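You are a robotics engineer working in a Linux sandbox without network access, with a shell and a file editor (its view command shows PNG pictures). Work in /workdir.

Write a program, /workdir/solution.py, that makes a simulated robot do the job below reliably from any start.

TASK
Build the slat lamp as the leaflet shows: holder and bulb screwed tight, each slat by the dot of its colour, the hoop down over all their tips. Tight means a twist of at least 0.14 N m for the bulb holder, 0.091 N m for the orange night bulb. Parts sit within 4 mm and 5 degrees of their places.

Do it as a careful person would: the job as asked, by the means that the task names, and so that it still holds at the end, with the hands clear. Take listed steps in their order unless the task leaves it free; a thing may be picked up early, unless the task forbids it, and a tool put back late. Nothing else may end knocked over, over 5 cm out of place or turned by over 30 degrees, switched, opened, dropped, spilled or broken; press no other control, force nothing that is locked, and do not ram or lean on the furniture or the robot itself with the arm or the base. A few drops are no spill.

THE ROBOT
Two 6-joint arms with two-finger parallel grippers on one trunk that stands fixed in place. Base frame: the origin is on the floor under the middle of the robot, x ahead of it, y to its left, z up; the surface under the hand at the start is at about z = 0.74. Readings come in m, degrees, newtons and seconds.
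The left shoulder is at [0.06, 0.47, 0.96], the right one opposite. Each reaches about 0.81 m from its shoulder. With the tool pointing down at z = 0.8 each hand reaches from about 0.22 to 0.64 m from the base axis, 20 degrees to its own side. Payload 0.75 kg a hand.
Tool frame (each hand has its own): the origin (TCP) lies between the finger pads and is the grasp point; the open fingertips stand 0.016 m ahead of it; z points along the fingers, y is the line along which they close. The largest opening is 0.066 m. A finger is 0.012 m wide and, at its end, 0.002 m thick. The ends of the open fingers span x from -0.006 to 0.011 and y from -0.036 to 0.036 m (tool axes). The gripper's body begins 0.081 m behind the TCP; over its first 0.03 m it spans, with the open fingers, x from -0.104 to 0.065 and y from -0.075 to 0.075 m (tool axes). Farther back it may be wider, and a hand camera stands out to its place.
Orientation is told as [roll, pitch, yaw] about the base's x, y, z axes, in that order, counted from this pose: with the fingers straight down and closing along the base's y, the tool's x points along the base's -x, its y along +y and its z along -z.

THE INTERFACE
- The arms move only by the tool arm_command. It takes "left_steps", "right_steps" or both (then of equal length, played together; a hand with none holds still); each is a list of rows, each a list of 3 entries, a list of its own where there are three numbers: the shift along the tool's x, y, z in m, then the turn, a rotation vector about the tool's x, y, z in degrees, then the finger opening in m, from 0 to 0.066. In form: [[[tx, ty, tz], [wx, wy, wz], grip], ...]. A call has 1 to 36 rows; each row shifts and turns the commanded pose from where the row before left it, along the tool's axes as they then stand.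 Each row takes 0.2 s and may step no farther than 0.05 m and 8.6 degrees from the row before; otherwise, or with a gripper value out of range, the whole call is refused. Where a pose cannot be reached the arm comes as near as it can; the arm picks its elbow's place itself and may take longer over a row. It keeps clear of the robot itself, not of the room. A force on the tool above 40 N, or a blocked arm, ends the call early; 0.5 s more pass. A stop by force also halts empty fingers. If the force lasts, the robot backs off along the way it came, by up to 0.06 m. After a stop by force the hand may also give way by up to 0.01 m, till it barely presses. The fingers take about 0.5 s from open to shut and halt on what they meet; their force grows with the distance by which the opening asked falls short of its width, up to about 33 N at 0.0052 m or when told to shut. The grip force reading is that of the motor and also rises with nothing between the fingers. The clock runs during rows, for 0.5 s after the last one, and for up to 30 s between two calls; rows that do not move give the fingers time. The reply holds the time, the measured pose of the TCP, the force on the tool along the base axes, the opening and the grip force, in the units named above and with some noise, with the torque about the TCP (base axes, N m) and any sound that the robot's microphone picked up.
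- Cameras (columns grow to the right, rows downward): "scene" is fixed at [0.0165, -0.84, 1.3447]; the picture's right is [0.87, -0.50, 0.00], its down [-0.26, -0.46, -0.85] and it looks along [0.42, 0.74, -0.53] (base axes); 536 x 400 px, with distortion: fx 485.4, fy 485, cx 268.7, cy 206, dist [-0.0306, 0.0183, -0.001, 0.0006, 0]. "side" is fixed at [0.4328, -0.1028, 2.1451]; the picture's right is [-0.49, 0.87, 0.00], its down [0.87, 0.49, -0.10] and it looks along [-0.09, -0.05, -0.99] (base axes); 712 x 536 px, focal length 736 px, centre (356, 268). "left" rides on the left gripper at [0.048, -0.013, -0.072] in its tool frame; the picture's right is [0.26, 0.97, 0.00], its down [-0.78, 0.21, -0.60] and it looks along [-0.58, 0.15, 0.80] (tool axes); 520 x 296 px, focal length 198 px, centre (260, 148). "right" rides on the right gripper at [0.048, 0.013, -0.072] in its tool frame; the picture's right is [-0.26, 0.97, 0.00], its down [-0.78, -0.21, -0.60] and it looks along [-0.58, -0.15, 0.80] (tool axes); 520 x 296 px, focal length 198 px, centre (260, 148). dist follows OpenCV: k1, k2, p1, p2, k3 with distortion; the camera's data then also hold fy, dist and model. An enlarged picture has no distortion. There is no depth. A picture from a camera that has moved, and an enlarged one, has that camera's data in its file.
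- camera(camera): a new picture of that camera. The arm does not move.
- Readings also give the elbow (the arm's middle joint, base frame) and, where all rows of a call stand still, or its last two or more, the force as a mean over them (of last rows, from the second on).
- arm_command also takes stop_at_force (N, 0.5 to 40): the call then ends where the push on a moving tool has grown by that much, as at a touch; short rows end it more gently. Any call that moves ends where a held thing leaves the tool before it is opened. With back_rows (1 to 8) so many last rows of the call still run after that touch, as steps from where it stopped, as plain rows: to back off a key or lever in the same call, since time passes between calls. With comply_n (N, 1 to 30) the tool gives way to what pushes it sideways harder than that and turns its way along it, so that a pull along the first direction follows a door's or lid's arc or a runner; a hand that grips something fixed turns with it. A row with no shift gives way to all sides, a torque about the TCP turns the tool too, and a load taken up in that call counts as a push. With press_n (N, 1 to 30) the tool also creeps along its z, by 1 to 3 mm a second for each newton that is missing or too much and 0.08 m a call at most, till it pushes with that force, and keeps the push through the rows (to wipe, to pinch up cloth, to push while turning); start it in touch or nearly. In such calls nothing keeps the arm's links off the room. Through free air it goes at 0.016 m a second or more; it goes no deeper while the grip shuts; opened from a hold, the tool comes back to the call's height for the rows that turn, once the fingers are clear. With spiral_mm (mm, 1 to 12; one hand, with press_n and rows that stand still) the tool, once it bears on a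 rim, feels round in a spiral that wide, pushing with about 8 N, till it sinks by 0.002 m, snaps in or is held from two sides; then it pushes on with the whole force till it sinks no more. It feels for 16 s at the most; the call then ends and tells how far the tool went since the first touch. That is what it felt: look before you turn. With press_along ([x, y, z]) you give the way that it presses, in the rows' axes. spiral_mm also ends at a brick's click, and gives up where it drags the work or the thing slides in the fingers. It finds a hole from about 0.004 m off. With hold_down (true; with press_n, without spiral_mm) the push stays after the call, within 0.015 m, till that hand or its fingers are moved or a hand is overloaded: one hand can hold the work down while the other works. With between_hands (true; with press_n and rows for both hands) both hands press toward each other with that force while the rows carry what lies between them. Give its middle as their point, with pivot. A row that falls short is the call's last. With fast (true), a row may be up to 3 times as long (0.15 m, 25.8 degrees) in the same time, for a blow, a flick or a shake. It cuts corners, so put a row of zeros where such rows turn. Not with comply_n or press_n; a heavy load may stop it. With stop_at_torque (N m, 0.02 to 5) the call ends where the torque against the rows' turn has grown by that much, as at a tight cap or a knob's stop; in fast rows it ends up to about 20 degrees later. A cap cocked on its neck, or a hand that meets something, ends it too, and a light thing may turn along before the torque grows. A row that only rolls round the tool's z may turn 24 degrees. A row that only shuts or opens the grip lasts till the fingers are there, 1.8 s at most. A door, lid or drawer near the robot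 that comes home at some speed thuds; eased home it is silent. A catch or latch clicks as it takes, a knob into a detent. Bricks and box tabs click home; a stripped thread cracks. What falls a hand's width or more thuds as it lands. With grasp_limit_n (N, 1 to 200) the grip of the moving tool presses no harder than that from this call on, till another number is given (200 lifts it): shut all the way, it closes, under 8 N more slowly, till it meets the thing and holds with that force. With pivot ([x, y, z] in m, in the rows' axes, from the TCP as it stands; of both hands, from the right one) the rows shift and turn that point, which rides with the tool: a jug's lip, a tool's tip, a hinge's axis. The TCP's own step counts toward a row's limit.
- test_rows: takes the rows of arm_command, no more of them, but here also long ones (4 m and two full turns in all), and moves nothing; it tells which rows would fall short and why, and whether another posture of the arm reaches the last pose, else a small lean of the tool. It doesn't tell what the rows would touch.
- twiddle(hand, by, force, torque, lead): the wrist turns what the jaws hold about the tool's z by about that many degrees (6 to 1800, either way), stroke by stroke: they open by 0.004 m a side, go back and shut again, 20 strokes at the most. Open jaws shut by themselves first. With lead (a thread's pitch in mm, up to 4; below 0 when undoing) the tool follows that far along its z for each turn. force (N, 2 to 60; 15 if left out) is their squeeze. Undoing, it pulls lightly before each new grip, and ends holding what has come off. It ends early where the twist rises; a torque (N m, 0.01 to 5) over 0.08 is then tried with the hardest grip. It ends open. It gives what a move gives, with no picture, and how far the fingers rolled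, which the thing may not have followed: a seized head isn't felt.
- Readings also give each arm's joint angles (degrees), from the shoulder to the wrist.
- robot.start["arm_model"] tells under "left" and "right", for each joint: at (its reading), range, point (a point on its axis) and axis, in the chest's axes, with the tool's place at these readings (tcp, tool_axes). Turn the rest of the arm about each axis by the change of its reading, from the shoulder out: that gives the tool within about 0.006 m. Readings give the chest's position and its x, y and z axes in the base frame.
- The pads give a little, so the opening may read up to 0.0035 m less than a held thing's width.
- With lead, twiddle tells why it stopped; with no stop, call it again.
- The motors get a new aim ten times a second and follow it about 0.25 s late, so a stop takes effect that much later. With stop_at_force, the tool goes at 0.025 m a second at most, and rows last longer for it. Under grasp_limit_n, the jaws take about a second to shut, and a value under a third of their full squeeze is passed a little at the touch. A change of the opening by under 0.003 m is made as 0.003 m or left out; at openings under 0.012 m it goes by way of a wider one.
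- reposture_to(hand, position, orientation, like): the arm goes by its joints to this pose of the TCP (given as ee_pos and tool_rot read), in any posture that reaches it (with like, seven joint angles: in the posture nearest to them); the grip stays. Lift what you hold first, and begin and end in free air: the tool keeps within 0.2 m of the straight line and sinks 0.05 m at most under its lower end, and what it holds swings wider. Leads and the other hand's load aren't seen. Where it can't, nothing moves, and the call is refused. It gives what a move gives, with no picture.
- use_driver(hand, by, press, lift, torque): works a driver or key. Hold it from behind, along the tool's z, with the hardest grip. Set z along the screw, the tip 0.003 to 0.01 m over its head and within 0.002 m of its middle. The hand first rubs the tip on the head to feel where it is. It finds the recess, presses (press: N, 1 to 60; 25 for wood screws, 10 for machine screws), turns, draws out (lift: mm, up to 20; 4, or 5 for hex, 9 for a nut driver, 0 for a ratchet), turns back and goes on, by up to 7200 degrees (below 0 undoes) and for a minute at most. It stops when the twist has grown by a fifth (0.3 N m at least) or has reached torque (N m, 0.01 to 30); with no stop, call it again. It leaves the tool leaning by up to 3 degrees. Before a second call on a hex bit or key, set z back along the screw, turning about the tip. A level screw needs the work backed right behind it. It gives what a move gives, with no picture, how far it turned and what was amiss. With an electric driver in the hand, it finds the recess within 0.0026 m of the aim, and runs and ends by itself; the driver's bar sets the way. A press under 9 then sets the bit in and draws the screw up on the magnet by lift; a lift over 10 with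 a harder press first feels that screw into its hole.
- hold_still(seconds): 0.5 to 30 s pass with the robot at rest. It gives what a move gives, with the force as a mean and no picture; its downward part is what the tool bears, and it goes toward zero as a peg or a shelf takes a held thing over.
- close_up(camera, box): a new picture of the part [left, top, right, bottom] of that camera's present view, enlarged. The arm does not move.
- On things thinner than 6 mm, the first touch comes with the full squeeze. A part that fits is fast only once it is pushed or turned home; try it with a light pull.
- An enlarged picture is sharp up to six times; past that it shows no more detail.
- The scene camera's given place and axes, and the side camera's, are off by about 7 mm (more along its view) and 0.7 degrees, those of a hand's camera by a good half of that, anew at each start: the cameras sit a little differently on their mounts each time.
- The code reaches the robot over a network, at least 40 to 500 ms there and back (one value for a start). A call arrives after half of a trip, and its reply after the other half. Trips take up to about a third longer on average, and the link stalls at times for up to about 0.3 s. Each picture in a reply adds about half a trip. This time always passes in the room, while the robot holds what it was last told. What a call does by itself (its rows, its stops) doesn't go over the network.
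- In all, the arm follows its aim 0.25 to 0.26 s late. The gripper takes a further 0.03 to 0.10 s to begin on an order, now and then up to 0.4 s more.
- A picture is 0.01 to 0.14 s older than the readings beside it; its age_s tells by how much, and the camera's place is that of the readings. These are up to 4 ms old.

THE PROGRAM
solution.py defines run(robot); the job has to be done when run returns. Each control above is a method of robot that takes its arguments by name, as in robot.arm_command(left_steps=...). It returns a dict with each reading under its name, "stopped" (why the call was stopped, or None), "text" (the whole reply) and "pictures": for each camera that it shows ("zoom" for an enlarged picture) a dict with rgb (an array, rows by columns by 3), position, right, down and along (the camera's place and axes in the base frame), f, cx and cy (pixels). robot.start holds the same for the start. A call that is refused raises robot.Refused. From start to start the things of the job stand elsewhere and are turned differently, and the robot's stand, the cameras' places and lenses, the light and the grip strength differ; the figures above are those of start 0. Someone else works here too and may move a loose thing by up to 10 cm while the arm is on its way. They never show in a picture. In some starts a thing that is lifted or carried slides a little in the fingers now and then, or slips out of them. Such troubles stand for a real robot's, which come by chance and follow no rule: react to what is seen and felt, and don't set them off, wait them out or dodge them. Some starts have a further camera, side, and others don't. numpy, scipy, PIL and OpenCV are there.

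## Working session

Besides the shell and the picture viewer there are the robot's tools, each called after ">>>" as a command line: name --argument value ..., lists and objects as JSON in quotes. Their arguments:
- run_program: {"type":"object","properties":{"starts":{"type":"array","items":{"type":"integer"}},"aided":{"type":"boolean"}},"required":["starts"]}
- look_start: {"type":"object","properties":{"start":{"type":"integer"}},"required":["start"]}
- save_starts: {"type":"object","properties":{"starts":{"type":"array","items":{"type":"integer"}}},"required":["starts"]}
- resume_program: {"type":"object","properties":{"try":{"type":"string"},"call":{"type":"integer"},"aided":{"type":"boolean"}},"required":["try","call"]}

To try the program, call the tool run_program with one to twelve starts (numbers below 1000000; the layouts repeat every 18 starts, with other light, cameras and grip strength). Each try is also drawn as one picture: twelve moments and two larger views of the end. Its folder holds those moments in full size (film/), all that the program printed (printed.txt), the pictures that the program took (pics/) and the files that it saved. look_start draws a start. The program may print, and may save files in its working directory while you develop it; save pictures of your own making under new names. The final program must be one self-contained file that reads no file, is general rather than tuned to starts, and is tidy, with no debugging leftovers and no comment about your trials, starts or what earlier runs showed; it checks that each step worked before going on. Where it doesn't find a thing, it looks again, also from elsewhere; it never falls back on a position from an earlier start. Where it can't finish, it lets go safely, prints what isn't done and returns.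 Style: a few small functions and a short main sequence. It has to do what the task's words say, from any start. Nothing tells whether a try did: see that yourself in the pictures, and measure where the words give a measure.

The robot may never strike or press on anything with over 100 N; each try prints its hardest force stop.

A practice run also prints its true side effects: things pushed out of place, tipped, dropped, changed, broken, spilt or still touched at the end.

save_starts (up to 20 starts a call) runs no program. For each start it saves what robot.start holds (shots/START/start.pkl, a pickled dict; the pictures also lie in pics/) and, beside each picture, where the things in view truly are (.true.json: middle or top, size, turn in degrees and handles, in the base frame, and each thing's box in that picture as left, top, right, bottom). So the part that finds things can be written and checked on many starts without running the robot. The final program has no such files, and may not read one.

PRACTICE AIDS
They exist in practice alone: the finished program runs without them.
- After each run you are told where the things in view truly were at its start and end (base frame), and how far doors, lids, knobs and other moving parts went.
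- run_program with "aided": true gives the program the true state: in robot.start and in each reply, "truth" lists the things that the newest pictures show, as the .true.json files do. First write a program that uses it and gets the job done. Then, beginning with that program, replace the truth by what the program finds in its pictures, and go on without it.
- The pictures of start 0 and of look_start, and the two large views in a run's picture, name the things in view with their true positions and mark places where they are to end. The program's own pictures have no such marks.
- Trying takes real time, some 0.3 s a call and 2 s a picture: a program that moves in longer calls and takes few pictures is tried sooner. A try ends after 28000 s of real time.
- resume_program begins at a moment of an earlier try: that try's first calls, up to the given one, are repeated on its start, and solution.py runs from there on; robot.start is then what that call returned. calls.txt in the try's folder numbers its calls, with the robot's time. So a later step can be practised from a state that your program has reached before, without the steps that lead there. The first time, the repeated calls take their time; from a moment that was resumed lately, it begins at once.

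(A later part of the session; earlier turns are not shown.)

>>> run_program --starts '[200,201,202,203,204,205,206,207,208,209,210,211]' --aided true

```text
start 200: the program ran to its end; ended at 925 s after 461 calls; force stops 0; side effects: slat bulb is still touched; picture: runs/037_start200/film.png
truly, at the start (base frame, m): shade slat middle [0.324, -0.295, 0.813], turned -90.0 degrees; shade slat middle [0.278, 0.015, 0.813], turned -90.0 degrees; shade slat middle [0.416, -0.295, 0.813], turned -90.0 degrees; shade slat middle [0.462, 0.015, 0.813], turned -90.0 degrees; shade slat middle [0.37, 0.015, 0.813], turned -90.0 degrees; shade slat middle [0.462, -0.295, 0.813], turned -90.0 degrees; shade slat middle [0.508, 0.015, 0.813], turned -90.0 degrees; shade slat middle [0.278, -0.295, 0.813], turned -90.0 degrees; shade slat middle [0.508, -0.295, 0.813], turned -90.0 degrees; shade slat middle [0.416, 0.015, 0.813], turned -90.0 degrees; shade slat middle [0.324, 0.015, 0.813], turned -90.0 degrees; shade slat middle [0.37, -0.295, 0.813], turned -90.0 degrees; grooved hoop middle [0.414, 0.126, 0.758], turned 60.0 degrees; bulb holder middle [0.359, -0.503, 0.766], turned -145.0 degrees; orange night bulb middle [0.453, -0.369, 0.763], turned -1.0 degrees; slotted lamp base middle [0.405, -0.14, 0.771], turned -90.0 degrees
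truly, at the end (base frame, m): shade slat middle [0.323, -0.295, 0.813], turned -90.0 degrees; shade slat middle [0.277, 0.015, 0.813], turned -90.0 degrees; shade slat middle [0.415, -0.295, 0.813], turned -90.0 degrees; shade slat middle [0.461, 0.015, 0.813], turned -90.0 degrees; shade slat middle [0.369, 0.015, 0.813], turned -90.0 degrees; shade slat middle [0.461, -0.295, 0.813], turned -90.0 degrees; shade slat middle [0.507, 0.015, 0.813], turned -90.0 degrees; shade slat middle [0.277, -0.295, 0.813], turned -90.0 degrees; shade slat middle [0.507, -0.295, 0.813], turned -90.0 degrees; shade slat middle [0.415, 0.015, 0.813], turned -90.0 degrees; shade slat middle [0.323, 0.015, 0.813], turned -90.0 degrees; shade slat middle [0.369, -0.295, 0.813], turned -90.0 degrees; grooved hoop middle [0.414, 0.126, 0.758], turned 60.0 degrees; bulb holder middle [0.406, -0.141, 0.8], turned -29.0 degrees; orange night bulb middle [0.409, -0.141, 0.886], turned -67.0 degrees; slotted lamp base middle [0.406, -0.141, 0.771], turned -90.0 degrees
.0 0.0]
    own #33 c0.71 [-0.7 -0.4 0.5 -0.7 0.6 0.0]
    low False [1.9 0.5 28.3][1.0 0.1 22.0][0.1 0.5 18.9][-0.7 -0.2 16.2][0.3 0.6 12.8][-0.1 0.6 12.1]Trying again: the bulb did not go all the way down.
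 lamp [0.1 -0.1 -0.1 0.0 -0.0 0.0]
    watch #34 c0.58 [4.1 0.1 -0.7 0.1 -3.5 -0.1]
    low False [-0.1 0.6 23.6][0.4 -0.4 20.9][0.6 -0.2 18.6][0.6 0.4 11.8][-0.9 0.5 10.1]Trying again: the bulb did not go all the way down.
 lamp [-0.0 0.0 0.0 0.0 -0.0 0.0]
    own #35 c0.73 [-3.5 -0.7 0.9 -0.6 3.0 0.0]
    low False [1.7 0.0 27.2][1.2 0.4 22.3][-1.5 -0.3 16.5][-1.0 -0.1 16.4][0.1 0.2 15.7][0.9 0.6 12.7][0.5 0.8 12.2]Trying again: the bulb did not go all the way down.
 lamp [-0.0 0.3 -0.1 -0.0 0.0 -0.0]
    own #36 c0.64 [-0.1 0.2 -0.2 -0.5 0.3 0.0]
    low False [0.7 0.5 26.2][1.0 0.4 21.8][-0.6 -0.5 17.3][0.1 0.0 12.3][-0.2 0.5 11.9]Trying again: the bulb did not go all the way down.
 lamp [0.1 -0.3 0.1 0.0 -0.0 -0.0]
    watch #37 c0.30 [0.0 -0.0 0.0 0.0 0.0 -0.0] #38 c0.31 [0.0 -0.0 0.0 0.0 0.0 -0.0]Trying again: the bulb does not show clearly in the fingers.
 lamp [-0.1 0.2 0.1 -0.0 0.0 -0.0]
    own #39 c0.69 [-0.6 -0.8 -0.2 -0.1 0.5 0.0]
    low False [0.6 0.1 25.2][1.0 0.6 23.1][-0.5 -0.3 17.1][-0.7 -0.0 11.8][-0.8 0.3 11.4]Trying again: the bulb did not go all the way down.
 lamp [0.0 -0.3 -0.3 0.0 0.0 0.0]
    own #40 c0.64 [0.7 -0.0 0.2 -0.3 -0.4 -0.1]
    low False [0.7 0.0 23.4][0.4 -0.1 20.8][0.2 0.3 19.2][0.1 0.0 15.9][0.0 0.3 12.5][-0.1 0.5 12.1]Trying again: the bulb did not go all the way down.
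 lamp [0.2 0.4 0.1 -0.0 -0.0 0.0]
    watch #41 c0.28 [-0.0 0.0 0.0 -0.0 0.0 0.0] #42 c0.31 [-0.0 0.0 0.0 -0.0 0.0 0.0]Trying again: the bulb does not show clearly in the fingers.
 lamp [0.1 0.1 -0.2 0.0 0.0 -0.0]
    own #43 c0.71 [-0.2 0.1 -0.1 -0.2 0.0 -0.0]
    low False [-0.7 -0.3 21.6][-0.3 0.0 20.5][0.8 0.5 17.3][1.1 0.6 16.9][0.2 0.2 15.6][-0.7 -0.2 12.2][-0.9 0.1 11.8]Trying again: the bulb did not go all the way down.
 lamp [-0.0 -0.1 0.0 -0.0 -0.0 0.0]
    own #44 c0.71 [0.1 -0.1 0.0 -0.1 -0.0 -0.0]
    low False [-0.5 -0.8 20.2][0.4 -0.4 21.8][0.9 0.1 18.6][0.9 0.6 17.2][-0.8 -0.1 15.4][0.1 0.2 12.5][0.1 0.4 12.2]Trying again: the bulb did not go all the way down.
 lamp [0.1 0.0 -0.5 0.0 -0.0 -0.0]
    watch #45 c0.26 [0.0 -0.0 0.0 0.0 -0.0 0.0] #46 c0.31 [0.0 -0.0 0.0 0.0 -0.0 0.0]Trying again: the bulb does not show clearly in the fingers.

CRASH Trouble('the bulb does not get to its place') ['run:1456', 'run:1403', 'bring:1289']

start 201: the program ran to its end; ended at 1610 s after 699 calls; force stops 0; side effects: none; picture: runs/037_start201/film.png
truly, at the start (base frame, m): shade slat middle [0.374, -0.395, 0.813], turned -90.0 degrees; shade slat middle [0.328, -0.085, 0.813], turned -90.0 degrees; shade slat middle [0.466, -0.395, 0.813], turned -90.0 degrees; shade slat middle [0.512, -0.085, 0.813], turned -90.0 degrees; shade slat middle [0.42, -0.085, 0.813], turned -90.0 degrees; shade slat middle [0.512, -0.395, 0.813], turned -90.0 degrees; shade slat middle [0.558, -0.085, 0.813], turned -90.0 degrees; shade slat middle [0.328, -0.395, 0.813], turned -90.0 degrees; shade slat middle [0.558, -0.395, 0.813], turned -90.0 degrees; shade slat middle [0.466, -0.085, 0.813], turned -90.0 degrees; shade slat middle [0.374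, -0.085, 0.813], turned -90.0 degrees; shade slat middle [0.42, -0.395, 0.813], turned -90.0 degrees; grooved hoop middle [0.487, 0.09, 0.758], turned 58.0 degrees; bulb holder middle [0.379, -0.6, 0.766], turned 14.0 degrees; orange night bulb middle [0.53, -0.505, 0.763], turned -179.0 degrees; slotted lamp base middle [0.455, -0.24, 0.771], turned -90.0 degrees
truly, at the end (base frame, m): shade slat middle [0.373, -0.395, 0.813], turned -90.0 degrees; shade slat middle [0.327, -0.085, 0.813], turned -90.0 degrees; shade slat middle [0.465, -0.395, 0.813], turned -90.0 degrees; shade slat middle [0.511, -0.085, 0.813], turned -90.0 degrees; shade slat middle [0.419, -0.085, 0.813], turned -90.0 degrees; shade slat middle [0.511, -0.395, 0.813], turned -90.0 degrees; shade slat middle [0.52, -0.177, 0.838], turned 91.0 degrees; shade slat middle [0.327, -0.395, 0.813], turned -90.0 degrees; shade slat middle [0.557, -0.395, 0.813], turned -90.0 degrees; shade slat middle [0.465, -0.085, 0.813], turned -90.0 degrees; shade slat middle [0.373, -0.085, 0.813], turned -90.0 degrees; shade slat middle [0.498, -0.305, 0.764], turned 156.0 degrees; grooved hoop middle [0.487, 0.09, 0.758], turned 58.0 degrees; bulb holder middle [0.563, -0.176, 0.805], turned 149.0 degrees; orange night bulb middle [0.567, -0.176, 0.836], turned -129.0 degrees; slat lamp project board middle [0.445, -0.24, 0.753], turned -90.0 degrees
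 2.1 25.6][-1.7 -0.8 9.8][-1.2 0.4 4.0][-0.6 -0.1 0.1] w2.0 lamp [0.0 0.0 0.0 0.0 0.0 0.0]
    own #50 c0.86 [-2.6 0.4 0.5 0.1 1.4 0.9]
    low False [3.9 4.0 29.5][0.4 2.1 27.3][1.5 2.4 27.4][2.9 2.7 27.6][3.2 2.6 27.4][3.8 2.4 27.3][4.4 1.2 21.0]Trying again: the slat did not go all the way down.
 lamp [6.2 5.8 7.3 -0.1 -0.1 -0.3]
    own #51 c0.04 [-0.0 -0.0 0.0 0.0 0.0 -0.0] #52 c0.07 [-0.0 -0.0 0.0 0.0 0.0 -0.0]Trying again: the slat does not show clearly in the fingers.
 lamp [0.1 0.5 0.7 0.1 0.1 -0.0]
    watch #53 c0.87 [-0.3 0.8 3.6 0.3 -0.4 -0.4]
    low True [5.6 2.6 30.8][0.2 -0.6 22.9][0.0 0.1 21.4][0.8 0.5 15.5][0.8 1.1 10.0][1.1 1.4 5.0][1.1 1.6 1.6][2.7 2.2 0.6] #54 c0.84 [2.8 -0.4 2.8 1.5 -2.0 1.1]
@584 take slat blue [40 23 49] r cost 10 lean 5 w3 ->[42 24 -16] #55 c0.84 [1.6 -0.0 -0.0 0.3 0.7 -0.3]
    desc True [1.1 0.7 25.9][-0.2 -0.8 9.5][-0.4 0.5 5.9][-0.5 0.3 1.1] w2.0 lamp [0.0 -0.0 0.0 -0.0 -0.0 -0.0]
    own #56 c0.81 [-4.2 3.0 0.8 1.3 2.0 0.5]
    low False [3.7 1.3 26.5][0.1 -0.4 23.2][0.6 0.5 22.6][-0.3 0.1 18.8][1.0 1.2 16.1][1.3 1.3 12.5]Trying again: the slat did not go all the way down.
 lamp [0.0 -0.0 0.0 -0.0 -0.0 -0.0]
    own #57 c0.86 [1.6 -0.4 0.2 -0.1 -1.1 0.2]
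    low False [4.3 2.6 28.9][0.4 -0.1 24.7][1.3 0.8 23.9][1.2 1.3 23.1][-0.6 0.4 19.0][0.9 0.1 15.8][1.2 0.1 12.0][0.9 0.2 6.8]Trying again: the slat did not go all the way down.
 lamp [0.0 -0.0 0.0 -0.0 -0.0 -0.0]
    watch #58 c0.86 [1.2 -0.6 3.5 -0.3 -0.3 -0.4]
    low False [5.7 2.9 34.6][2.0 0.7 27.9][-0.3 1.0 23.9][0.3 0.6 20.5][2.6 1.4 20.4]Trying again: the slat did not go all the way down.
 lamp [0.0 -0.0 0.0 -0.0 -0.0 -0.0]
    own #59 c0.87 [2.1 -2.0 0.0 -0.9 -1.3 0.3]
    low True [1.3 2.0 28.6][-0.2 1.4 23.7][-0.3 -0.4 21.0][0.3 -0.1 13.8][1.0 0.6 9.0][1.5 0.5 5.7][2.7 0.6 3.9] #60 c0.09 [0.0 0.0 0.0 -0.0 0.0 0.0]Trying again: the slat does not show where it was put.
 #61 c0.03 [0.0 0.0 0.0 -0.0 0.0 0.0]
@650 locate slat #63 c0.19 [0.0 0.0 -0.0 -0.0 0.0 -0.0] #66 c0.76 [0.9 -22.8 -9.2 -5.6 -1.5 -11.8] -> [39 -69 -16] [-0.43 -0.89 -0.15]Trying again: the slat cannot be reached.
 #67 c0.84 [-0.2 0.4 0.3 -0.0 0.0 -2.4]Trying again: the slat cannot be reached.
 #68 c0.84 [-0.2 0.2 -0.1 0.1 0.0 -0.8]Trying again: the slat cannot be reached.
 #69 c0.84 [0.0 -0.2 -0.1 -0.0 -0.0 0.1]Trying again: the slat cannot be reached.
 #70 c0.84 [-0.2 -0.1 -0.0 -0.1 0.1 0.2]
CRASH Trouble('the slat does not get to its place') ['run:1456', 'run:1405', 'bring:1289']

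start 202: the program ran to its end; ended at 1565 s after 855 calls; force stops 0; side effects: none; picture: runs/037_start202/film.png
truly, at the start (base frame, m): shade slat middle [0.374, -0.245, 0.813], turned -90.0 degrees; shade slat middle [0.328, 0.065, 0.813], turned -90.0 degrees; shade slat middle [0.466, -0.245, 0.813], turned -90.0 degrees; shade slat middle [0.512, 0.065, 0.813], turned -90.0 degrees; shade slat middle [0.42, 0.065, 0.813], turned -90.0 degrees; shade slat middle [0.512, -0.245, 0.813], turned -90.0 degrees; shade slat middle [0.558, 0.065, 0.813], turned -90.0 degrees; shade slat middle [0.328, -0.245, 0.813], turned -90.0 degrees; shade slat middle [0.558, -0.245, 0.813], turned -90.0 degrees; shade slat middle [0.466, 0.065, 0.813], turned -90.0 degrees; shade slat middle [0.374, 0.065, 0.813], turned -90.0 degrees; shade slat middle [0.42, -0.245, 0.813], turned -90.0 degrees; grooved hoop middle [0.407, 0.17, 0.758], turned 61.0 degrees; bulb holder middle [0.441, -0.315, 0.766], turned -32.0 degrees; orange night bulb middle [0.479, -0.366, 0.763], turned -73.0 degrees; slotted lamp base middle [0.455, -0.09, 0.771], turned -90.0 degrees
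truly, at the end (base frame, m): shade slat middle [0.373, -0.245, 0.813], turned -90.0 degrees; shade slat middle [0.455, -0.042, 0.827], turned -180.0 degrees; shade slat middle [0.431, -0.049, 0.827], turned -150.0 degrees; shade slat middle [0.495, -0.067, 0.827], turned -60.0 degrees; shade slat middle [0.478, -0.051, 0.827], turned 150.0 degrees; shade slat middle [0.511, -0.245, 0.813], turned -90.0 degrees; shade slat middle [0.557, 0.065, 0.813], turned -90.0 degrees; shade slat middle [0.327, -0.245, 0.813], turned -90.0 degrees; shade slat middle [0.557, -0.245, 0.813], turned -90.0 degrees; shade slat middle [0.497, -0.114, 0.827], turned -120.0 degrees; shade slat middle [0.503, -0.09, 0.827], turned -90.0 degrees; shade slat middle [0.419, -0.245, 0.813], turned -90.0 degrees; grooved hoop middle [0.407, 0.17, 0.758], turned 61.0 degrees; bulb holder middle [0.455, -0.091, 0.8], turned 140.0 degrees; orange night bulb middle [0.455, -0.091, 0.832], turned -89.0 degrees; slotted lamp base middle [0.455, -0.091, 0.771], turned -90.0 degrees
64 c0.85 [-1.3 0.4 0.3 0.1 1.1 0.3]
    low False [0.9 1.1 26.9][-0.4 -0.8 22.3][0.5 0.1 21.7][-0.1 -0.4 18.8][-0.4 1.3 17.0][0.6 2.6 16.9]Trying again: the slat did not go all the way down.
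 lamp [-0.2 -0.1 -0.3 -0.0 -0.0 -0.0]
    own #65 c0.84 [-2.6 -0.3 0.1 -0.1 1.1 -0.1]
    low False [-1.2 1.6 25.9][-0.0 -0.4 23.6][0.3 -0.2 20.7][0.6 0.8 18.9]Trying again: the slat did not go all the way down.
 lamp [-0.1 0.0 0.3 0.0 0.0 0.0]
    watch #66 c0.86 [1.9 1.4 -3.4 0.7 -0.1 -0.1]
    low True [0.9 1.6 26.6][-0.3 -0.3 22.9][0.0 0.0 20.6][0.4 0.2 14.9][0.3 0.7 9.8][-0.0 0.8 4.2][0.0 0.8 1.0][0.3 1.2 -0.7] #67 c0.83 [2.7 -1.0 2.4 -0.5 -2.0 0.6]
@769 take slat green [-24 41 49] r cost 11 lean 5 w3 ->[-24 42 -16] #68 c0.86 [0.2 -0.2 0.0 -0.0 -0.2 0.1]
    desc True [-0.0 0.9 22.1][-0.1 0.6 12.6][-0.8 0.0 4.0][-0.0 -0.5 -0.3] w1.9 lamp [0.1 0.2 -0.2 -0.0 0.0 0.0]
    own #69 c0.84 [1.2 -0.8 0.2 -0.2 -1.3 0.1]
    low False [0.1 1.4 27.5][-0.1 0.7 22.8][-0.6 -0.5 20.7][0.2 0.2 17.7][2.0 2.5 16.9]Trying again: the slat did not go all the way down.
 lamp [-0.1 -0.1 0.2 0.0 0.0 -0.0]
    own #70 c0.84 [3.7 0.2 0.3 0.1 -1.8 0.3]
    low True [0.1 0.9 27.6][-0.0 -0.1 23.1][0.5 -0.6 21.5][0.2 0.7 19.3][-0.6 0.3 17.0][-0.2 0.7 11.8][-0.2 0.7 6.3][-0.5 0.7 2.9][0.7 2.0 2.7] #71 c0.84 [-2.8 0.4 2.3 0.3 2.0 0.5]
@801 take slat green [-24 41 49] r cost 11 lean 5 w3 ->[-24 42 -16] #72 c0.86 [0.1 0.1 0.0 0.0 -0.3 0.2]
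    desc True [0.1 0.8 21.3][0.1 0.1 13.6][-0.3 0.1 5.9][-0.4 0.1 -0.1] w1.9 lamp [0.0 -0.1 -0.1 0.0 -0.0 0.0]
    own #73 c0.85 [2.1 -1.1 0.2 -0.4 -1.4 0.3]
    low False [-0.5 1.3 27.1][-0.3 0.2 22.8][0.2 0.0 20.9][0.3 0.2 17.5][0.6 1.8 17.3]Trying again: the slat did not go all the way down.
 lamp [0.3 0.1 -0.2 -0.0 0.0 -0.0]
    own #74 c0.84 [0.8 0.8 0.2 0.3 -0.3 0.1]
    low False [0.9 0.5 27.3][0.4 0.3 23.9][0.2 0.3 20.8][-0.4 -0.0 16.7][0.3 1.5 14.7]Trying again: the slat did not go all the way down.
 lamp [-0.2 -0.2 0.4 0.0 0.0 0.0]
    watch #75 c0.85 [0.9 -1.0 -2.4 -0.5 -0.9 -0.2]
    low False [1.1 1.1 28.7][0.4 -1.0 22.9][-0.1 0.1 21.2][0.5 1.2 15.4][0.6 1.8 14.2]Trying again: the slat did not go all the way down.
 lamp [-0.2 0.1 -0.0 -0.0 -0.0 -0.0]
    own #76 c0.84 [1.0 0.9 0.3 0.4 -0.3 0.2]
    low True [0.3 0.8 25.6][0.0 0.4 24.1][-0.2 -0.6 19.7][-0.3 -0.3 14.3][-0.5 -0.1 9.2][-0.4 -0.2 4.3][-0.2 0.4 2.7][0.3 0.7 0.2] #77 c0.84 [-2.8 0.5 2.4 0.4 2.0 0.4]
CRASH Trouble('the slat does not get to its place') ['run:1456', 'run:1405', 'bring:1289']

start 203: the program ran to its end; ended at 1395 s after 689 calls; force stops 0; side effects: slat is still touched; picture: runs/037_start203/film.png
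truly, at the start (base frame, m): shade slat middle [0.424, -0.345, 0.813], turned -90.0 degrees; shade slat middle [0.378, -0.035, 0.813], turned -90.0 degrees; shade slat middle [0.516, -0.345, 0.813], turned -90.0 degrees; shade slat middle [0.562, -0.035, 0.813], turned -90.0 degrees; shade slat middle [0.47, -0.035, 0.813], turned -90.0 degrees; shade slat middle [0.562, -0.345, 0.813], turned -90.0 degrees; shade slat middle [0.608, -0.035, 0.813], turned -90.0 degrees; shade slat middle [0.378, -0.345, 0.813], turned -90.0 degrees; shade slat middle [0.608, -0.345, 0.813], turned -90.0 degrees; shade slat middle [0.516, -0.035, 0.813], turned -90.0 degrees; shade slat middle [0.424, -0.035, 0.813], turned -90.0 degrees; shade slat middle [0.47, -0.345, 0.813], turned -90.0 degrees; grooved hoop middle [0.533, 0.185, 0.758], turned 121.0 degrees; bulb holder middle [0.483, -0.513, 0.766], turned 177.0 degrees; orange night bulb middle [0.576, -0.458, 0.763], turned 96.0 degrees; slotted lamp base middle [0.505, -0.19, 0.771], turned -90.0 degrees
truly, at the end (base frame, m): shade slat middle [0.423, -0.345, 0.813], turned -90.0 degrees; shade slat middle [0.377, -0.035, 0.813], turned -90.0 degrees; shade slat middle [0.515, -0.345, 0.813], turned -90.0 degrees; shade slat middle [0.561, -0.035, 0.813], turned -90.0 degrees; shade slat middle [0.469, -0.035, 0.813], turned -90.0 degrees; shade slat middle [0.561, -0.345, 0.813], turned -90.0 degrees; shade slat middle [0.553, -0.18, 0.832], turned -87.0 degrees; shade slat middle [0.542, -0.158, 0.833], turned -57.0 degrees; shade slat middle [0.519, -0.146, 0.861], turned 154.0 degrees; shade slat middle [0.547, -0.205, 0.83], turned -117.0 degrees; shade slat middle [0.423, -0.035, 0.813], turned -90.0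 degrees; shade slat middle [0.469, -0.345, 0.813], turned -90.0 degrees; grooved hoop middle [0.533, 0.185, 0.758], turned 121.0 degrees; bulb holder middle [0.503, -0.181, 0.805], turned 147.0 degrees; orange night bulb middle [0.503, -0.183, 0.837], turned 54.0 degrees; slotted lamp base middle [0.502, -0.179, 0.776], turned -87.0 degrees
 -0.8]
    low False [0.2 0.3 25.7][0.5 0.4 23.9][0.3 -0.1 22.8][1.1 0.6 22.7][1.6 0.9 22.7][1.7 0.8 22.8][2.7 2.8 21.3]Trying again: the slat did not go all the way down.
 lamp [0.2 -0.0 -0.1 0.0 0.0 -0.0]
    watch #53 c0.90 [1.4 0.0 1.1 0.0 -0.6 0.2]
    low False [-0.1 3.4 25.2][-0.1 0.6 23.7][0.6 0.9 22.8][1.0 1.4 22.1][1.0 1.5 21.8][-0.4 0.6 18.8][-0.5 0.4 14.0][0.1 0.9 8.5][1.9 1.2 7.6]Trying again: the slat did not go all the way down.
 lamp [-0.0 0.0 -0.0 0.0 0.0 0.0]
    own #54 c0.31 [0.0 -0.0 0.0 -0.0 0.0 -0.0] #55 c0.38 [0.0 -0.0 0.0 -0.0 0.0 -0.0]Trying again: the slat does not show clearly in the fingers.
 lamp [-0.0 0.0 -0.0 0.0 0.0 0.0]
    own #56 c0.84 [-0.4 -0.9 0.3 -0.3 -0.5 -0.2]
    low False [-1.7 -1.2 24.1][-0.1 -0.3 23.7][1.0 0.5 23.4][1.4 0.8 23.4][1.7 0.7 23.4][1.9 1.6 23.2][3.6 1.0 23.2]Trying again: the slat did not go all the way down.
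 lamp [-0.0 0.0 -0.0 0.0 0.0 0.0]
    watch #57 c0.87 [-7.6 -0.1 1.5 -0.1 4.6 0.1]
    low False [-1.0 6.3 25.2][-1.1 3.1 24.8][0.4 2.1 24.0][1.3 1.1 23.0][1.5 1.2 22.9][1.1 1.0 22.3][0.3 0.7 13.8][1.5 1.4 9.6][3.5 1.7 8.0]Trying again: the slat did not go all the way down.
 lamp [-0.0 0.0 -0.0 0.0 0.0 0.0]
    own #58 c0.83 [4.5 1.3 0.7 0.7 -2.8 0.4]
    low False [3.2 1.7 26.0][1.0 0.7 24.8][0.3 0.0 21.8][0.5 0.6 19.9][1.2 0.9 18.4][1.5 1.3 13.4]Trying again: the slat did not go all the way down.
 lamp [-1.4 2.3 0.7 -0.1 0.1 1.3]
    own #59 c0.85 [-3.7 -0.7 0.1 -0.3 1.9 -0.5]
    low False [3.2 3.3 32.3][-0.4 0.6 23.9][0.9 0.6 23.7][0.5 0.3 20.0][0.1 0.2 12.6][0.4 0.8 9.1][2.0 1.5 8.9]Trying again: the slat did not go all the way down.
 lamp [-0.4 0.3 -0.2 -0.0 -0.0 0.6]
    watch #60 c0.85 [-0.3 1.0 -3.3 0.4 0.6 0.2]
    low False [0.9 2.8 30.9][0.3 0.2 23.7][0.3 0.3 22.1][0.4 0.6 22.1][1.0 1.0 22.0][1.4 1.1 21.7][0.0 -0.2 11.4][0.2 -0.0 6.0][2.2 1.4 5.8][3.4 1.7 5.7]Trying again: the slat did not go all the way down.
 lamp [0.0 0.0 0.0 -0.0 0.0 -0.0]
    own #61 c0.87 [-1.1 -3.5 0.3 -1.6 0.5 -0.2]
    low False [2.0 5.1 30.8][0.2 0.2 24.3][0.5 0.1 22.1][0.8 0.5 22.1][1.1 0.9 22.1][1.6 1.1 22.0][2.7 0.9 22.0]Trying again: the slat did not go all the way down.
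 lamp [0.0 0.0 0.0 -0.0 0.0 -0.0]
    own #62 c0.85 [-0.8 0.1 0.2 0.1 0.2 -0.2]
    low False [1.6 3.0 27.3][-0.7 0.1 23.6][0.8 0.7 22.6][1.0 0.7 22.5][1.4 0.7 22.4][1.4 0.8 22.4][2.4 1.1 22.3]Trying again: the slat did not go all the way down.

CRASH Trouble('the slat does not get to its place') ['run:1456', 'run:1405', 'bring:1289']

start 204: the program ran to its end; ended at 1912 s after 1008 calls; force stops 0; side effects: none; picture: runs/037_start204/film.png
truly, at the start (base frame, m): shade slat middle [0.324, -0.395, 0.813], turned -90.0 degrees; shade slat middle [0.278, -0.085, 0.813], turned -90.0 degrees; shade slat middle [0.416, -0.395, 0.813], turned -90.0 degrees; shade slat middle [0.462, -0.085, 0.813], turned -90.0 degrees; shade slat middle [0.37, -0.085, 0.813], turned -90.0 degrees; shade slat middle [0.462, -0.395, 0.813], turned -90.0 degrees; shade slat middle [0.508, -0.085, 0.813], turned -90.0 degrees; shade slat middle [0.278, -0.395, 0.813], turned -90.0 degrees; shade slat middle [0.508, -0.395, 0.813], turned -90.0 degrees; shade slat middle [0.416, -0.085, 0.813], turned -90.0 degrees; shade slat middle [0.324, -0.085, 0.813], turned -90.0 degrees; shade slat middle [0.37, -0.395, 0.813], turned -90.0 degrees; grooved hoop middle [0.374, 0.05, 0.758], turned -56.0 degrees; bulb holder middle [0.368, -0.707, 0.755], turned 98.0 degrees; orange night bulb middle [0.452, -0.655, 0.752], turned 74.0 degrees; slotted lamp base middle [0.405, -0.24, 0.771], turned -90.0 degrees
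truly, at the end (base frame, m): shade slat middle [0.323, -0.395, 0.813], turned -90.0 degrees; shade slat middle [0.277, -0.085, 0.813], turned -90.0 degrees; shade slat middle [0.452, -0.241, 0.827], turned -90.0 degrees; shade slat middle [0.444, -0.218, 0.827], turned -60.0 degrees; shade slat middle [0.369, -0.085, 0.813], turned -90.0 degrees; shade slat middle [0.461, -0.395, 0.813], turned -90.0 degrees; shade slat middle [0.507, -0.085, 0.813], turned -90.0 degrees; shade slat middle [0.277, -0.395, 0.813], turned -90.0 degrees; shade slat middle [0.507, -0.395, 0.813], turned -90.0 degrees; shade slat middle [0.415, -0.085, 0.813], turned -90.0 degrees; shade slat middle [0.323, -0.085, 0.813], turned -90.0 degrees; shade slat middle [0.369, -0.395, 0.813], turned -90.0 degrees; grooved hoop middle [0.374, 0.05, 0.758], turned -56.0 degrees; bulb holder middle [0.404, -0.241, 0.8], turned 14.0 degrees; orange night bulb middle [0.404, -0.241, 0.832], turned 13.0 degrees; slotted lamp base middle [0.404, -0.241, 0.771], turned -90.0 degrees
8 0.1]
    desc True [-0.9 -0.2 21.2][0.8 -0.1 12.2][0.2 -1.0 5.1][0.3 0.3 0.6] w1.9 lamp [0.2 -0.0 0.2 -0.0 0.0 0.0]
    own #95 c0.85 [-2.2 -0.8 0.3 -0.4 0.9 0.2]
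    low True [2.1 2.5 29.5][0.5 0.9 23.4][-0.5 -0.4 19.8][0.0 0.7 15.1][0.5 0.9 9.8][1.1 0.9 5.1][2.5 1.9 2.9][4.2 2.7 2.8] #96 c0.85 [-2.5 0.2 2.7 -1.2 1.9 0.8]
@889 take slat blue [40 24 49] r cost 11 lean 5 w3 ->[42 24 -16] #97 c0.87 [1.1 -0.3 -0.0 -0.1 0.6 0.3]
    desc True [1.3 0.7 21.4][1.7 -0.1 12.2][-0.5 0.3 5.1][0.3 0.5 0.8] w1.9 lamp [-0.0 0.2 -0.2 -0.0 -0.0 -0.0]
    own #98 c0.86 [-1.9 -0.7 0.3 -0.4 1.2 0.2]
    low True [3.3 3.2 29.6][-0.4 -0.2 23.9][-0.3 0.1 20.9][0.2 1.2 14.2][0.8 1.3 9.1][0.8 1.3 3.7][3.2 2.6 3.4] #99 c0.86 [-2.4 0.1 2.9 -1.8 1.8 1.2]
@912 take slat blue [40 23 49] r cost 10 lean 5 w3 ->[42 24 -16] #100 c0.87 [-1.4 0.4 -0.0 -0.0 -0.8 0.2]
    desc True [0.3 -0.5 20.7][-0.1 0.2 12.1][-0.1 0.4 4.6][0.5 0.6 0.1] w1.9 lamp [-0.0 0.0 -0.1 -0.0 0.0 -0.0]
    own #101 c0.86 [2.2 0.6 0.3 0.3 -1.3 0.1]
    low True [3.7 1.1 29.0][0.6 -0.3 24.2][-0.1 -0.3 20.6][0.4 0.9 15.4][0.4 1.3 10.4][1.3 1.5 5.1][3.1 2.2 3.4] #102 c0.85 [2.5 -0.1 3.0 1.8 -1.9 1.0]
@936 take slat blue [40 23 49] r cost 10 lean 5 w3 ->[42 24 -16] #103 c0.87 [1.4 -0.5 -0.0 -0.0 0.8 0.4]
    desc True [0.7 -0.9 21.5][-0.3 -0.5 12.0][-0.3 0.6 4.4][0.2 0.1 0.0] w1.9 lamp [0.0 0.1 0.2 0.0 -0.0 0.0]
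    own #104 c0.86 [-2.1 -0.4 0.4 -0.3 1.4 0.2]
    low True [3.1 2.4 29.0][0.7 0.0 23.8][-0.1 -0.4 20.2][-0.2 0.6 14.9][-0.0 0.7 9.3][0.6 0.9 4.5][2.7 1.9 3.1] #105 c0.85 [-2.5 0.5 2.5 -1.1 1.9 0.7]
@961 take slat blue [40 23 49] r cost 11 lean 5 w3 ->[42 24 -16] #106 c0.86 [-1.3 0.3 -0.0 0.1 -0.7 0.1]
    desc True [1.4 0.4 22.9][0.2 0.2 12.6][0.4 0.1 5.5][-0.4 -0.4 -0.8] w1.9 lamp [-0.0 -0.1 -0.1 -0.0 0.0 0.0]
    own #107 c0.85 [1.8 0.4 0.3 0.3 -1.2 0.2]
    low True [3.0 2.4 28.4][0.3 0.2 23.8][0.5 0.3 21.4][0.0 1.1 14.6][0.3 1.4 9.4][0.6 1.2 3.8][2.8 2.2 3.2] #108 c0.85 [2.7 -0.6 2.2 1.3 -1.7 0.2]
@984 take slat blue [40 23 49] r cost 11 lean 5 w3 ->[42 24 -16] #109 c0.85 [0.9 -0.5 -0.0 -0.4 0.4 0.6]
    desc True [0.4 0.7 21.6][0.7 0.2 12.4][0.5 -0.8 5.1][0.4 -0.9 0.6] w1.9 lamp [0.1 -0.2 -0.1 -0.0 0.0 -0.0]
    own #110 c0.86 [-2.5 -0.6 0.3 -0.3 1.4 0.2]
    low True [2.4 2.0 28.9][0.1 0.1 23.5][0.6 0.2 20.8][-0.1 0.8 14.4][-0.1 0.8 9.6][0.8 1.5 4.2][2.3 2.1 2.9][4.3 2.9 2.9] #111 c0.85 [-2.5 0.1 1.9 -1.4 1.7 0.3]
CRASH Trouble('the slat does not get to its place') ['run:1456', 'run:1405', 'bring:1289']

start 205: the program ran to its end; ended at 1803 s after 928 calls; force stops 0; side effects: none; picture: runs/037_start205/film.png
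truly, at the start (base frame, m): shade slat middle [0.324, -0.195, 0.813], turned -90.0 degrees; shade slat middle [0.278, 0.115, 0.813], turned -90.0 degrees; shade slat middle [0.416, -0.195, 0.813], turned -90.0 degrees; shade slat middle [0.462, 0.115, 0.813], turned -90.0 degrees; shade slat middle [0.37, 0.115, 0.813], turned -90.0 degrees; shade slat middle [0.462, -0.195, 0.813], turned -90.0 degrees; shade slat middle [0.508, 0.115, 0.813], turned -90.0 degrees; shade slat middle [0.278, -0.195, 0.813], turned -90.0 degrees; shade slat middle [0.508, -0.195, 0.813], turned -90.0 degrees; shade slat middle [0.416, 0.115, 0.813], turned -90.0 degrees; shade slat middle [0.324, 0.115, 0.813], turned -90.0 degrees; shade slat middle [0.37, -0.195, 0.813], turned -90.0 degrees; grooved hoop middle [0.38, 0.221, 0.758], turned 167.0 degrees; bulb holder middle [0.376, -0.287, 0.766], turned 123.0 degrees; orange night bulb middle [0.439, -0.308, 0.763], turned 139.0 degrees; slotted lamp base middle [0.405, -0.04, 0.771], turned -90.0 degrees
truly, at the end (base frame, m): shade slat middle [0.429, -0.081, 0.827], turned -150.0 degrees; shade slat middle [0.447, -0.063, 0.827], turned -120.0 degrees; shade slat middle [0.381, -0.081, 0.827], turned 150.0 degrees; shade slat middle [0.446, -0.015, 0.827], turned -59.0 degrees; shade slat middle [0.428, 0.002, 0.827], turned -30.0 degrees; shade slat middle [0.363, -0.064, 0.827], turned -60.0 degrees; shade slat middle [0.38, 0.002, 0.827], turned 30.0 degrees; shade slat middle [0.363, -0.016, 0.827], turned -120.0 degrees; shade slat middle [0.357, -0.04, 0.827], turned -90.0 degrees; shade slat middle [0.405, 0.009, 0.827], turned 0.0 degrees; shade slat middle [0.453, -0.039, 0.827], turned -90.0 degrees; shade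 slat middle [0.405, -0.087, 0.827], turned -180.0 degrees; grooved hoop middle [0.404, -0.038, 0.887], turned 1.0 degrees; bulb holder middle [0.405, -0.04, 0.8], turned 151.0 degrees; orange night bulb middle [0.405, -0.04, 0.832], turned -118.0 degrees
0.3 0.8] w2.2 lamp [-0.0 0.0 -0.0 0.0 0.0 -0.0]
    own #76 c0.83 [2.5 -0.0 0.3 -0.1 -0.8 0.2]
    low True [-0.9 1.6 29.0][-0.3 0.2 23.9][0.7 0.4 21.2][0.8 -0.2 17.1][1.2 1.1 11.9][0.3 0.5 5.8][0.8 0.9 3.1] #77 c0.83 [-2.2 1.1 1.9 1.4 1.6 0.3]
@809 take slat blue [-42 24 48] r cost 10 lean 5 w3 ->[-42 24 -16] #78 c0.86 [0.2 0.1 0.0 -0.0 -0.1 0.0]
    desc True [1.0 0.7 22.5][-0.2 0.2 12.3][-0.2 -0.4 4.8][0.5 -0.4 -0.5] w2.2 lamp [-0.0 0.0 -0.0 0.0 0.0 -0.0]
    own #79 c0.85 [1.9 -0.6 0.4 -0.2 -1.0 0.3]
    low False [0.4 1.0 28.9][0.6 0.1 23.5][0.0 0.3 21.0][-0.2 -0.2 16.9][0.3 0.9 12.1][0.4 1.0 6.7]Trying again: the slat did not go all the way down.
 lamp [-0.0 0.0 -0.0 0.0 0.0 -0.0]
    own #80 c0.85 [0.5 0.8 0.2 0.3 0.2 -0.2]
    low False [-1.3 0.4 26.2][-0.1 1.0 23.5][0.3 0.8 21.2][1.7 1.6 18.4][3.8 4.4 18.2]Trying again: the slat did not go all the way down.
 lamp [-0.0 0.0 -0.0 0.0 0.0 -0.0]
    watch route 11s route 15s #81 c0.83 [3.9 -1.7 -3.9 -0.8 -3.4 0.0]
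    low True [0.5 -0.1 28.3][-0.0 0.2 23.8][-0.7 0.2 20.9][-0.6 0.0 13.4][-0.4 -0.2 8.2][-0.1 -0.2 2.3][-0.3 -0.1 -1.6] #82 c0.85 [0.5 1.1 0.9 -0.0 0.1 1.2]
@851 take slat red [104 -154 33] r cost 10 lean 5 w3 ->[-48 0 -16] #83 c0.86 [-0.8 -3.4 0.0 -2.6 0.1 0.6]
    desc True [1.2 0.4 23.8][-1.0 -0.3 11.0][-1.1 -0.7 3.4][0.3 0.3 -0.7] w2.2 lamp [-0.0 0.0 -0.0 0.0 0.0 -0.0]
    own #84 c0.81 [-0.3 -0.0 0.4 0.0 -0.2 0.3]
    low True [-1.6 -1.8 22.4][0.9 0.2 23.6][0.6 0.4 22.1][0.7 1.2 20.2][-1.2 -1.0 16.3][-1.0 -1.0 16.7][0.1 -0.6 15.4][1.3 1.6 10.5][1.1 0.9 3.5][1.3 1.2 0.7][2.1 2.8 0.3] #85 c0.83 [-0.6 -0.4 1.0 0.1 -0.3 1.1]
@879 take slat yellow [59 -155 33] r cost 9 lean 5 w3 ->[-42 -24 -16] #86 c0.84 [-0.7 -2.4 -0.0 -3.2 -0.1 -0.1]
    desc True [0.8 -1.0 22.4][-0.0 -0.5 10.6][-0.4 1.1 5.4][-0.0 0.6 -0.8] w2.2 lamp [-0.0 0.0 -0.0 0.0 0.0 -0.0]
    own #87 c0.83 [0.7 -0.1 0.4 0.0 -0.9 0.3]
    low True [-1.0 0.5 25.5][0.2 -0.2 23.9][3.1 1.2 21.0][-0.2 -0.9 18.6][0.2 -0.7 12.8][0.2 -0.8 7.5][0.6 -0.6 3.3][0.9 -0.2 1.0][1.9 0.9 0.8] #88 c0.81 [1.3 -0.4 2.2 -0.2 -1.4 0.8]checkpoint slats call 905

@905 take hoop brown [-28 261 -23] l cost 14 lean -0 w22 ->[0 0 99] #89 c0.81 [-0.2 1.6 -0.3 -0.4 -0.0 -0.1]
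    desc True [0.3 0.5 20.6][0.5 0.1 12.2][1.0 -0.6 5.8][1.4 -1.0 1.4] w21.6 lamp [-0.0 0.0 -0.0 0.0 0.0 -0.0]
    own #90 c0.80 [-1.9 0.0 0.4 -0.5 0.4 -0.2]
    low True [-0.9 -1.1 22.6][0.3 -0.6 18.4][0.3 0.3 14.4][0.3 0.1 7.9][-0.0 0.7 0.2] #91 c0.81 [0.5 0.8 -1.0 -0.2 0.1 -0.0]
DONE 928

start 206: the program ran to its end; ended at 1405 s after 505 calls; force stops 0; side effects: slat is still touched; picture: runs/037_start206/film.png
truly, at the start (base frame, m): shade slat middle [0.324, -0.195, 0.813], turned -90.0 degrees; shade slat middle [0.278, 0.115, 0.813], turned -90.0 degrees; shade slat middle [0.416, -0.195, 0.813], turned -90.0 degrees; shade slat middle [0.462, 0.115, 0.813], turned -90.0 degrees; shade slat middle [0.37, 0.115, 0.813], turned -90.0 degrees; shade slat middle [0.462, -0.195, 0.813], turned -90.0 degrees; shade slat middle [0.508, 0.115, 0.813], turned -90.0 degrees; shade slat middle [0.278, -0.195, 0.813], turned -90.0 degrees; shade slat middle [0.508, -0.195, 0.813], turned -90.0 degrees; shade slat middle [0.416, 0.115, 0.813], turned -90.0 degrees; shade slat middle [0.324, 0.115, 0.813], turned -90.0 degrees; shade slat middle [0.37, -0.195, 0.813], turned -90.0 degrees; grooved hoop middle [0.377, 0.267, 0.758], turned -79.0 degrees; bulb holder middle [0.403, -0.249, 0.766], turned 61.0 degrees; orange night bulb middle [0.438, -0.413, 0.763], turned -140.0 degrees; slotted lamp base middle [0.405, -0.04, 0.771], turned -90.0 degrees
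truly, at the end (base frame, m): shade slat middle [0.323, -0.195, 0.813], turned -90.0 degrees; shade slat middle [0.277, 0.115, 0.813], turned -90.0 degrees; shade slat middle [0.415, -0.195, 0.813], turned -90.0 degrees; shade slat middle [0.467, -0.005, 0.874], turned -60.0 degrees; shade slat middle [0.369, 0.115, 0.813], turned -90.0 degrees; shade slat middle [0.461, -0.195, 0.813], turned -90.0 degrees; shade slat middle [0.507, 0.115, 0.813], turned -90.0 degrees; shade slat middle [0.277, -0.195, 0.813], turned -90.0 degrees; shade slat middle [0.507, -0.195, 0.813], turned -90.0 degrees; shade slat middle [0.415, 0.115, 0.813], turned -90.0 degrees; shade slat middle [0.453, -0.041, 0.827], turned -91.0 degrees; shade slat middle [0.369, -0.195, 0.813], turned -90.0 degrees; grooved hoop middle [0.377, 0.267, 0.758], turned -79.0 degrees; bulb holder middle [0.405, -0.04, 0.8], turned -31.0 degrees; orange night bulb middle [0.405, -0.04, 0.832], turned -62.0 degrees; slotted lamp base middle [0.405, -0.04, 0.771], turned -91.0 degrees
g again: the slat did not go all the way down.
 lamp [-0.0 -0.0 0.0 -0.0 0.0 0.0]
    watch  !find_route@450: there is no free way for the right arm
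Trying again: there is no free way for the right arm.
 lamp [-0.0 -0.0 0.0 -0.0 0.0 0.0]
    own #38 c0.82 [2.7 -0.2 0.3 -0.1 -1.3 -0.0]
    low False [1.9 -0.6 29.6][-0.1 0.3 22.8][0.1 -0.8 22.2][-0.9 0.7 17.4][-0.4 0.3 16.1][0.6 -0.6 16.6][1.5 -1.0 12.8]Trying again: the slat did not go all the way down.
 lamp [-0.0 -0.0 0.0 -0.0 0.0 0.0]
    own #39 c0.82 [2.9 0.4 0.2 0.2 -1.2 0.3]
    low False [0.6 -0.6 28.1][-0.5 0.0 22.5][0.3 -0.8 22.8][0.6 -0.5 20.3][0.2 0.6 16.2][1.8 -1.6 15.6]Trying again: the slat did not go all the way down.
 lamp [-0.0 -0.0 0.0 -0.0 0.0 0.0]
    watch  !find_route@474: there is no free way for the right arm
Trying again: there is no free way for the right arm.
 lamp [-0.0 -0.0 0.0 -0.0 0.0 0.0]
    watch  !find_route@477: there is no free way for the right arm
Trying again: there is no free way for the right arm.
 lamp [-0.0 -0.0 0.0 -0.0 0.0 0.0]
    watch  !find_route@480: there is no free way for the right arm
Trying again: there is no free way for the right arm.
 lamp [-0.0 -0.0 0.0 -0.0 0.0 0.0]
    watch  !find_route@483: there is no free way for the right arm
Trying again: there is no free way for the right arm.
 lamp [-0.0 -0.0 0.0 -0.0 0.0 0.0]
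    watch  !find_route@486: there is no free way for the right arm
Trying again: there is no free way for the right arm.
 lamp [-0.0 -0.0 0.0 -0.0 0.0 0.0]
    watch  !find_route@489: there is no free way for the right arm
Trying again: there is no free way for the right arm.
 lamp [-0.0 -0.0 0.0 -0.0 0.0 0.0]
    watch  !find_route@492: there is no free way for the right arm
Trying again: there is no free way for the right arm.
 lamp [-0.0 -0.0 0.0 -0.0 0.0 0.0]
    watch  !find_route@495: there is no free way for the right arm
Trying again: there is no free way for the right arm.
 lamp [-0.0 -0.0 0.0 -0.0 0.0 0.0]
    watch  !find_route@498: there is no free way for the right arm
Trying again: there is no free way for the right arm.
 lamp [-0.0 -0.0 0.0 -0.0 0.0 0.0]
    watch  !find_route@501: there is no free way for the right arm
Trying again: there is no free way for the right arm.
 lamp [-0.0 -0.0 0.0 -0.0 0.0 0.0]
    watch  !find_route@504: there is no free way for the right arm
Trying again: there is no free way for the right arm.

CRASH Trouble('the slat does not get to its place') ['run:1456', 'run:1405', 'bring:1289']

start 207: the program ran to its end; ended at 1477 s after 633 calls; force stops 0; side effects: none; picture: runs/037_start207/film.png
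truly, at the start (base frame, m): shade slat middle [0.374, -0.345, 0.813], turned -90.0 degrees; shade slat middle [0.328, -0.035, 0.813], turned -90.0 degrees; shade slat middle [0.466, -0.345, 0.813], turned -90.0 degrees; shade slat middle [0.512, -0.035, 0.813], turned -90.0 degrees; shade slat middle [0.42, -0.035, 0.813], turned -90.0 degrees; shade slat middle [0.512, -0.345, 0.813], turned -90.0 degrees; shade slat middle [0.558, -0.035, 0.813], turned -90.0 degrees; shade slat middle [0.328, -0.345, 0.813], turned -90.0 degrees; shade slat middle [0.558, -0.345, 0.813], turned -90.0 degrees; shade slat middle [0.466, -0.035, 0.813], turned -90.0 degrees; shade slat middle [0.374, -0.035, 0.813], turned -90.0 degrees; shade slat middle [0.42, -0.345, 0.813], turned -90.0 degrees; grooved hoop middle [0.466, 0.109, 0.758], turned -131.0 degrees; bulb holder middle [0.405, -0.53, 0.766], turned -112.0 degrees; orange night bulb middle [0.549, -0.601, 0.752], turned 110.0 degrees; slotted lamp base middle [0.455, -0.19, 0.771], turned -90.0 degrees
truly, at the end (base frame, m): shade slat middle [0.373, -0.345, 0.813], turned -90.0 degrees; shade slat middle [0.327, -0.035, 0.813], turned -90.0 degrees; shade slat middle [0.465, -0.345, 0.813], turned -90.0 degrees; shade slat middle [0.511, -0.035, 0.813], turned -90.0 degrees; shade slat middle [0.419, -0.035, 0.813], turned -90.0 degrees; shade slat middle [0.511, -0.345, 0.813], turned -90.0 degrees; shade slat middle [0.557, -0.035, 0.813], turned -90.0 degrees; shade slat middle [0.327, -0.345, 0.813], turned -90.0 degrees; shade slat middle [0.557, -0.345, 0.813], turned -90.0 degrees; shade slat middle [0.465, -0.035, 0.813], turned -90.0 degrees; shade slat middle [0.373, -0.035, 0.813], turned -90.0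 degrees; shade slat middle [0.419, -0.345, 0.813], turned -90.0 degrees; grooved hoop middle [0.466, 0.109, 0.758], turned -131.0 degrees; bulb holder middle [0.456, -0.189, 0.8], turned 166.0 degrees; orange night bulb middle [0.456, -0.189, 0.836], turned 43.0 degrees; slotted lamp base middle [0.456, -0.189, 0.771], turned -90.0 degrees
0.3 -0.1 4.9][-0.1 -0.2 -0.0] w23.4 lamp [0.0 0.0 0.0 0.0 0.0 -0.0]
    own #50 c0.80 [1.4 -0.4 1.7 -0.2 -0.8 0.0]
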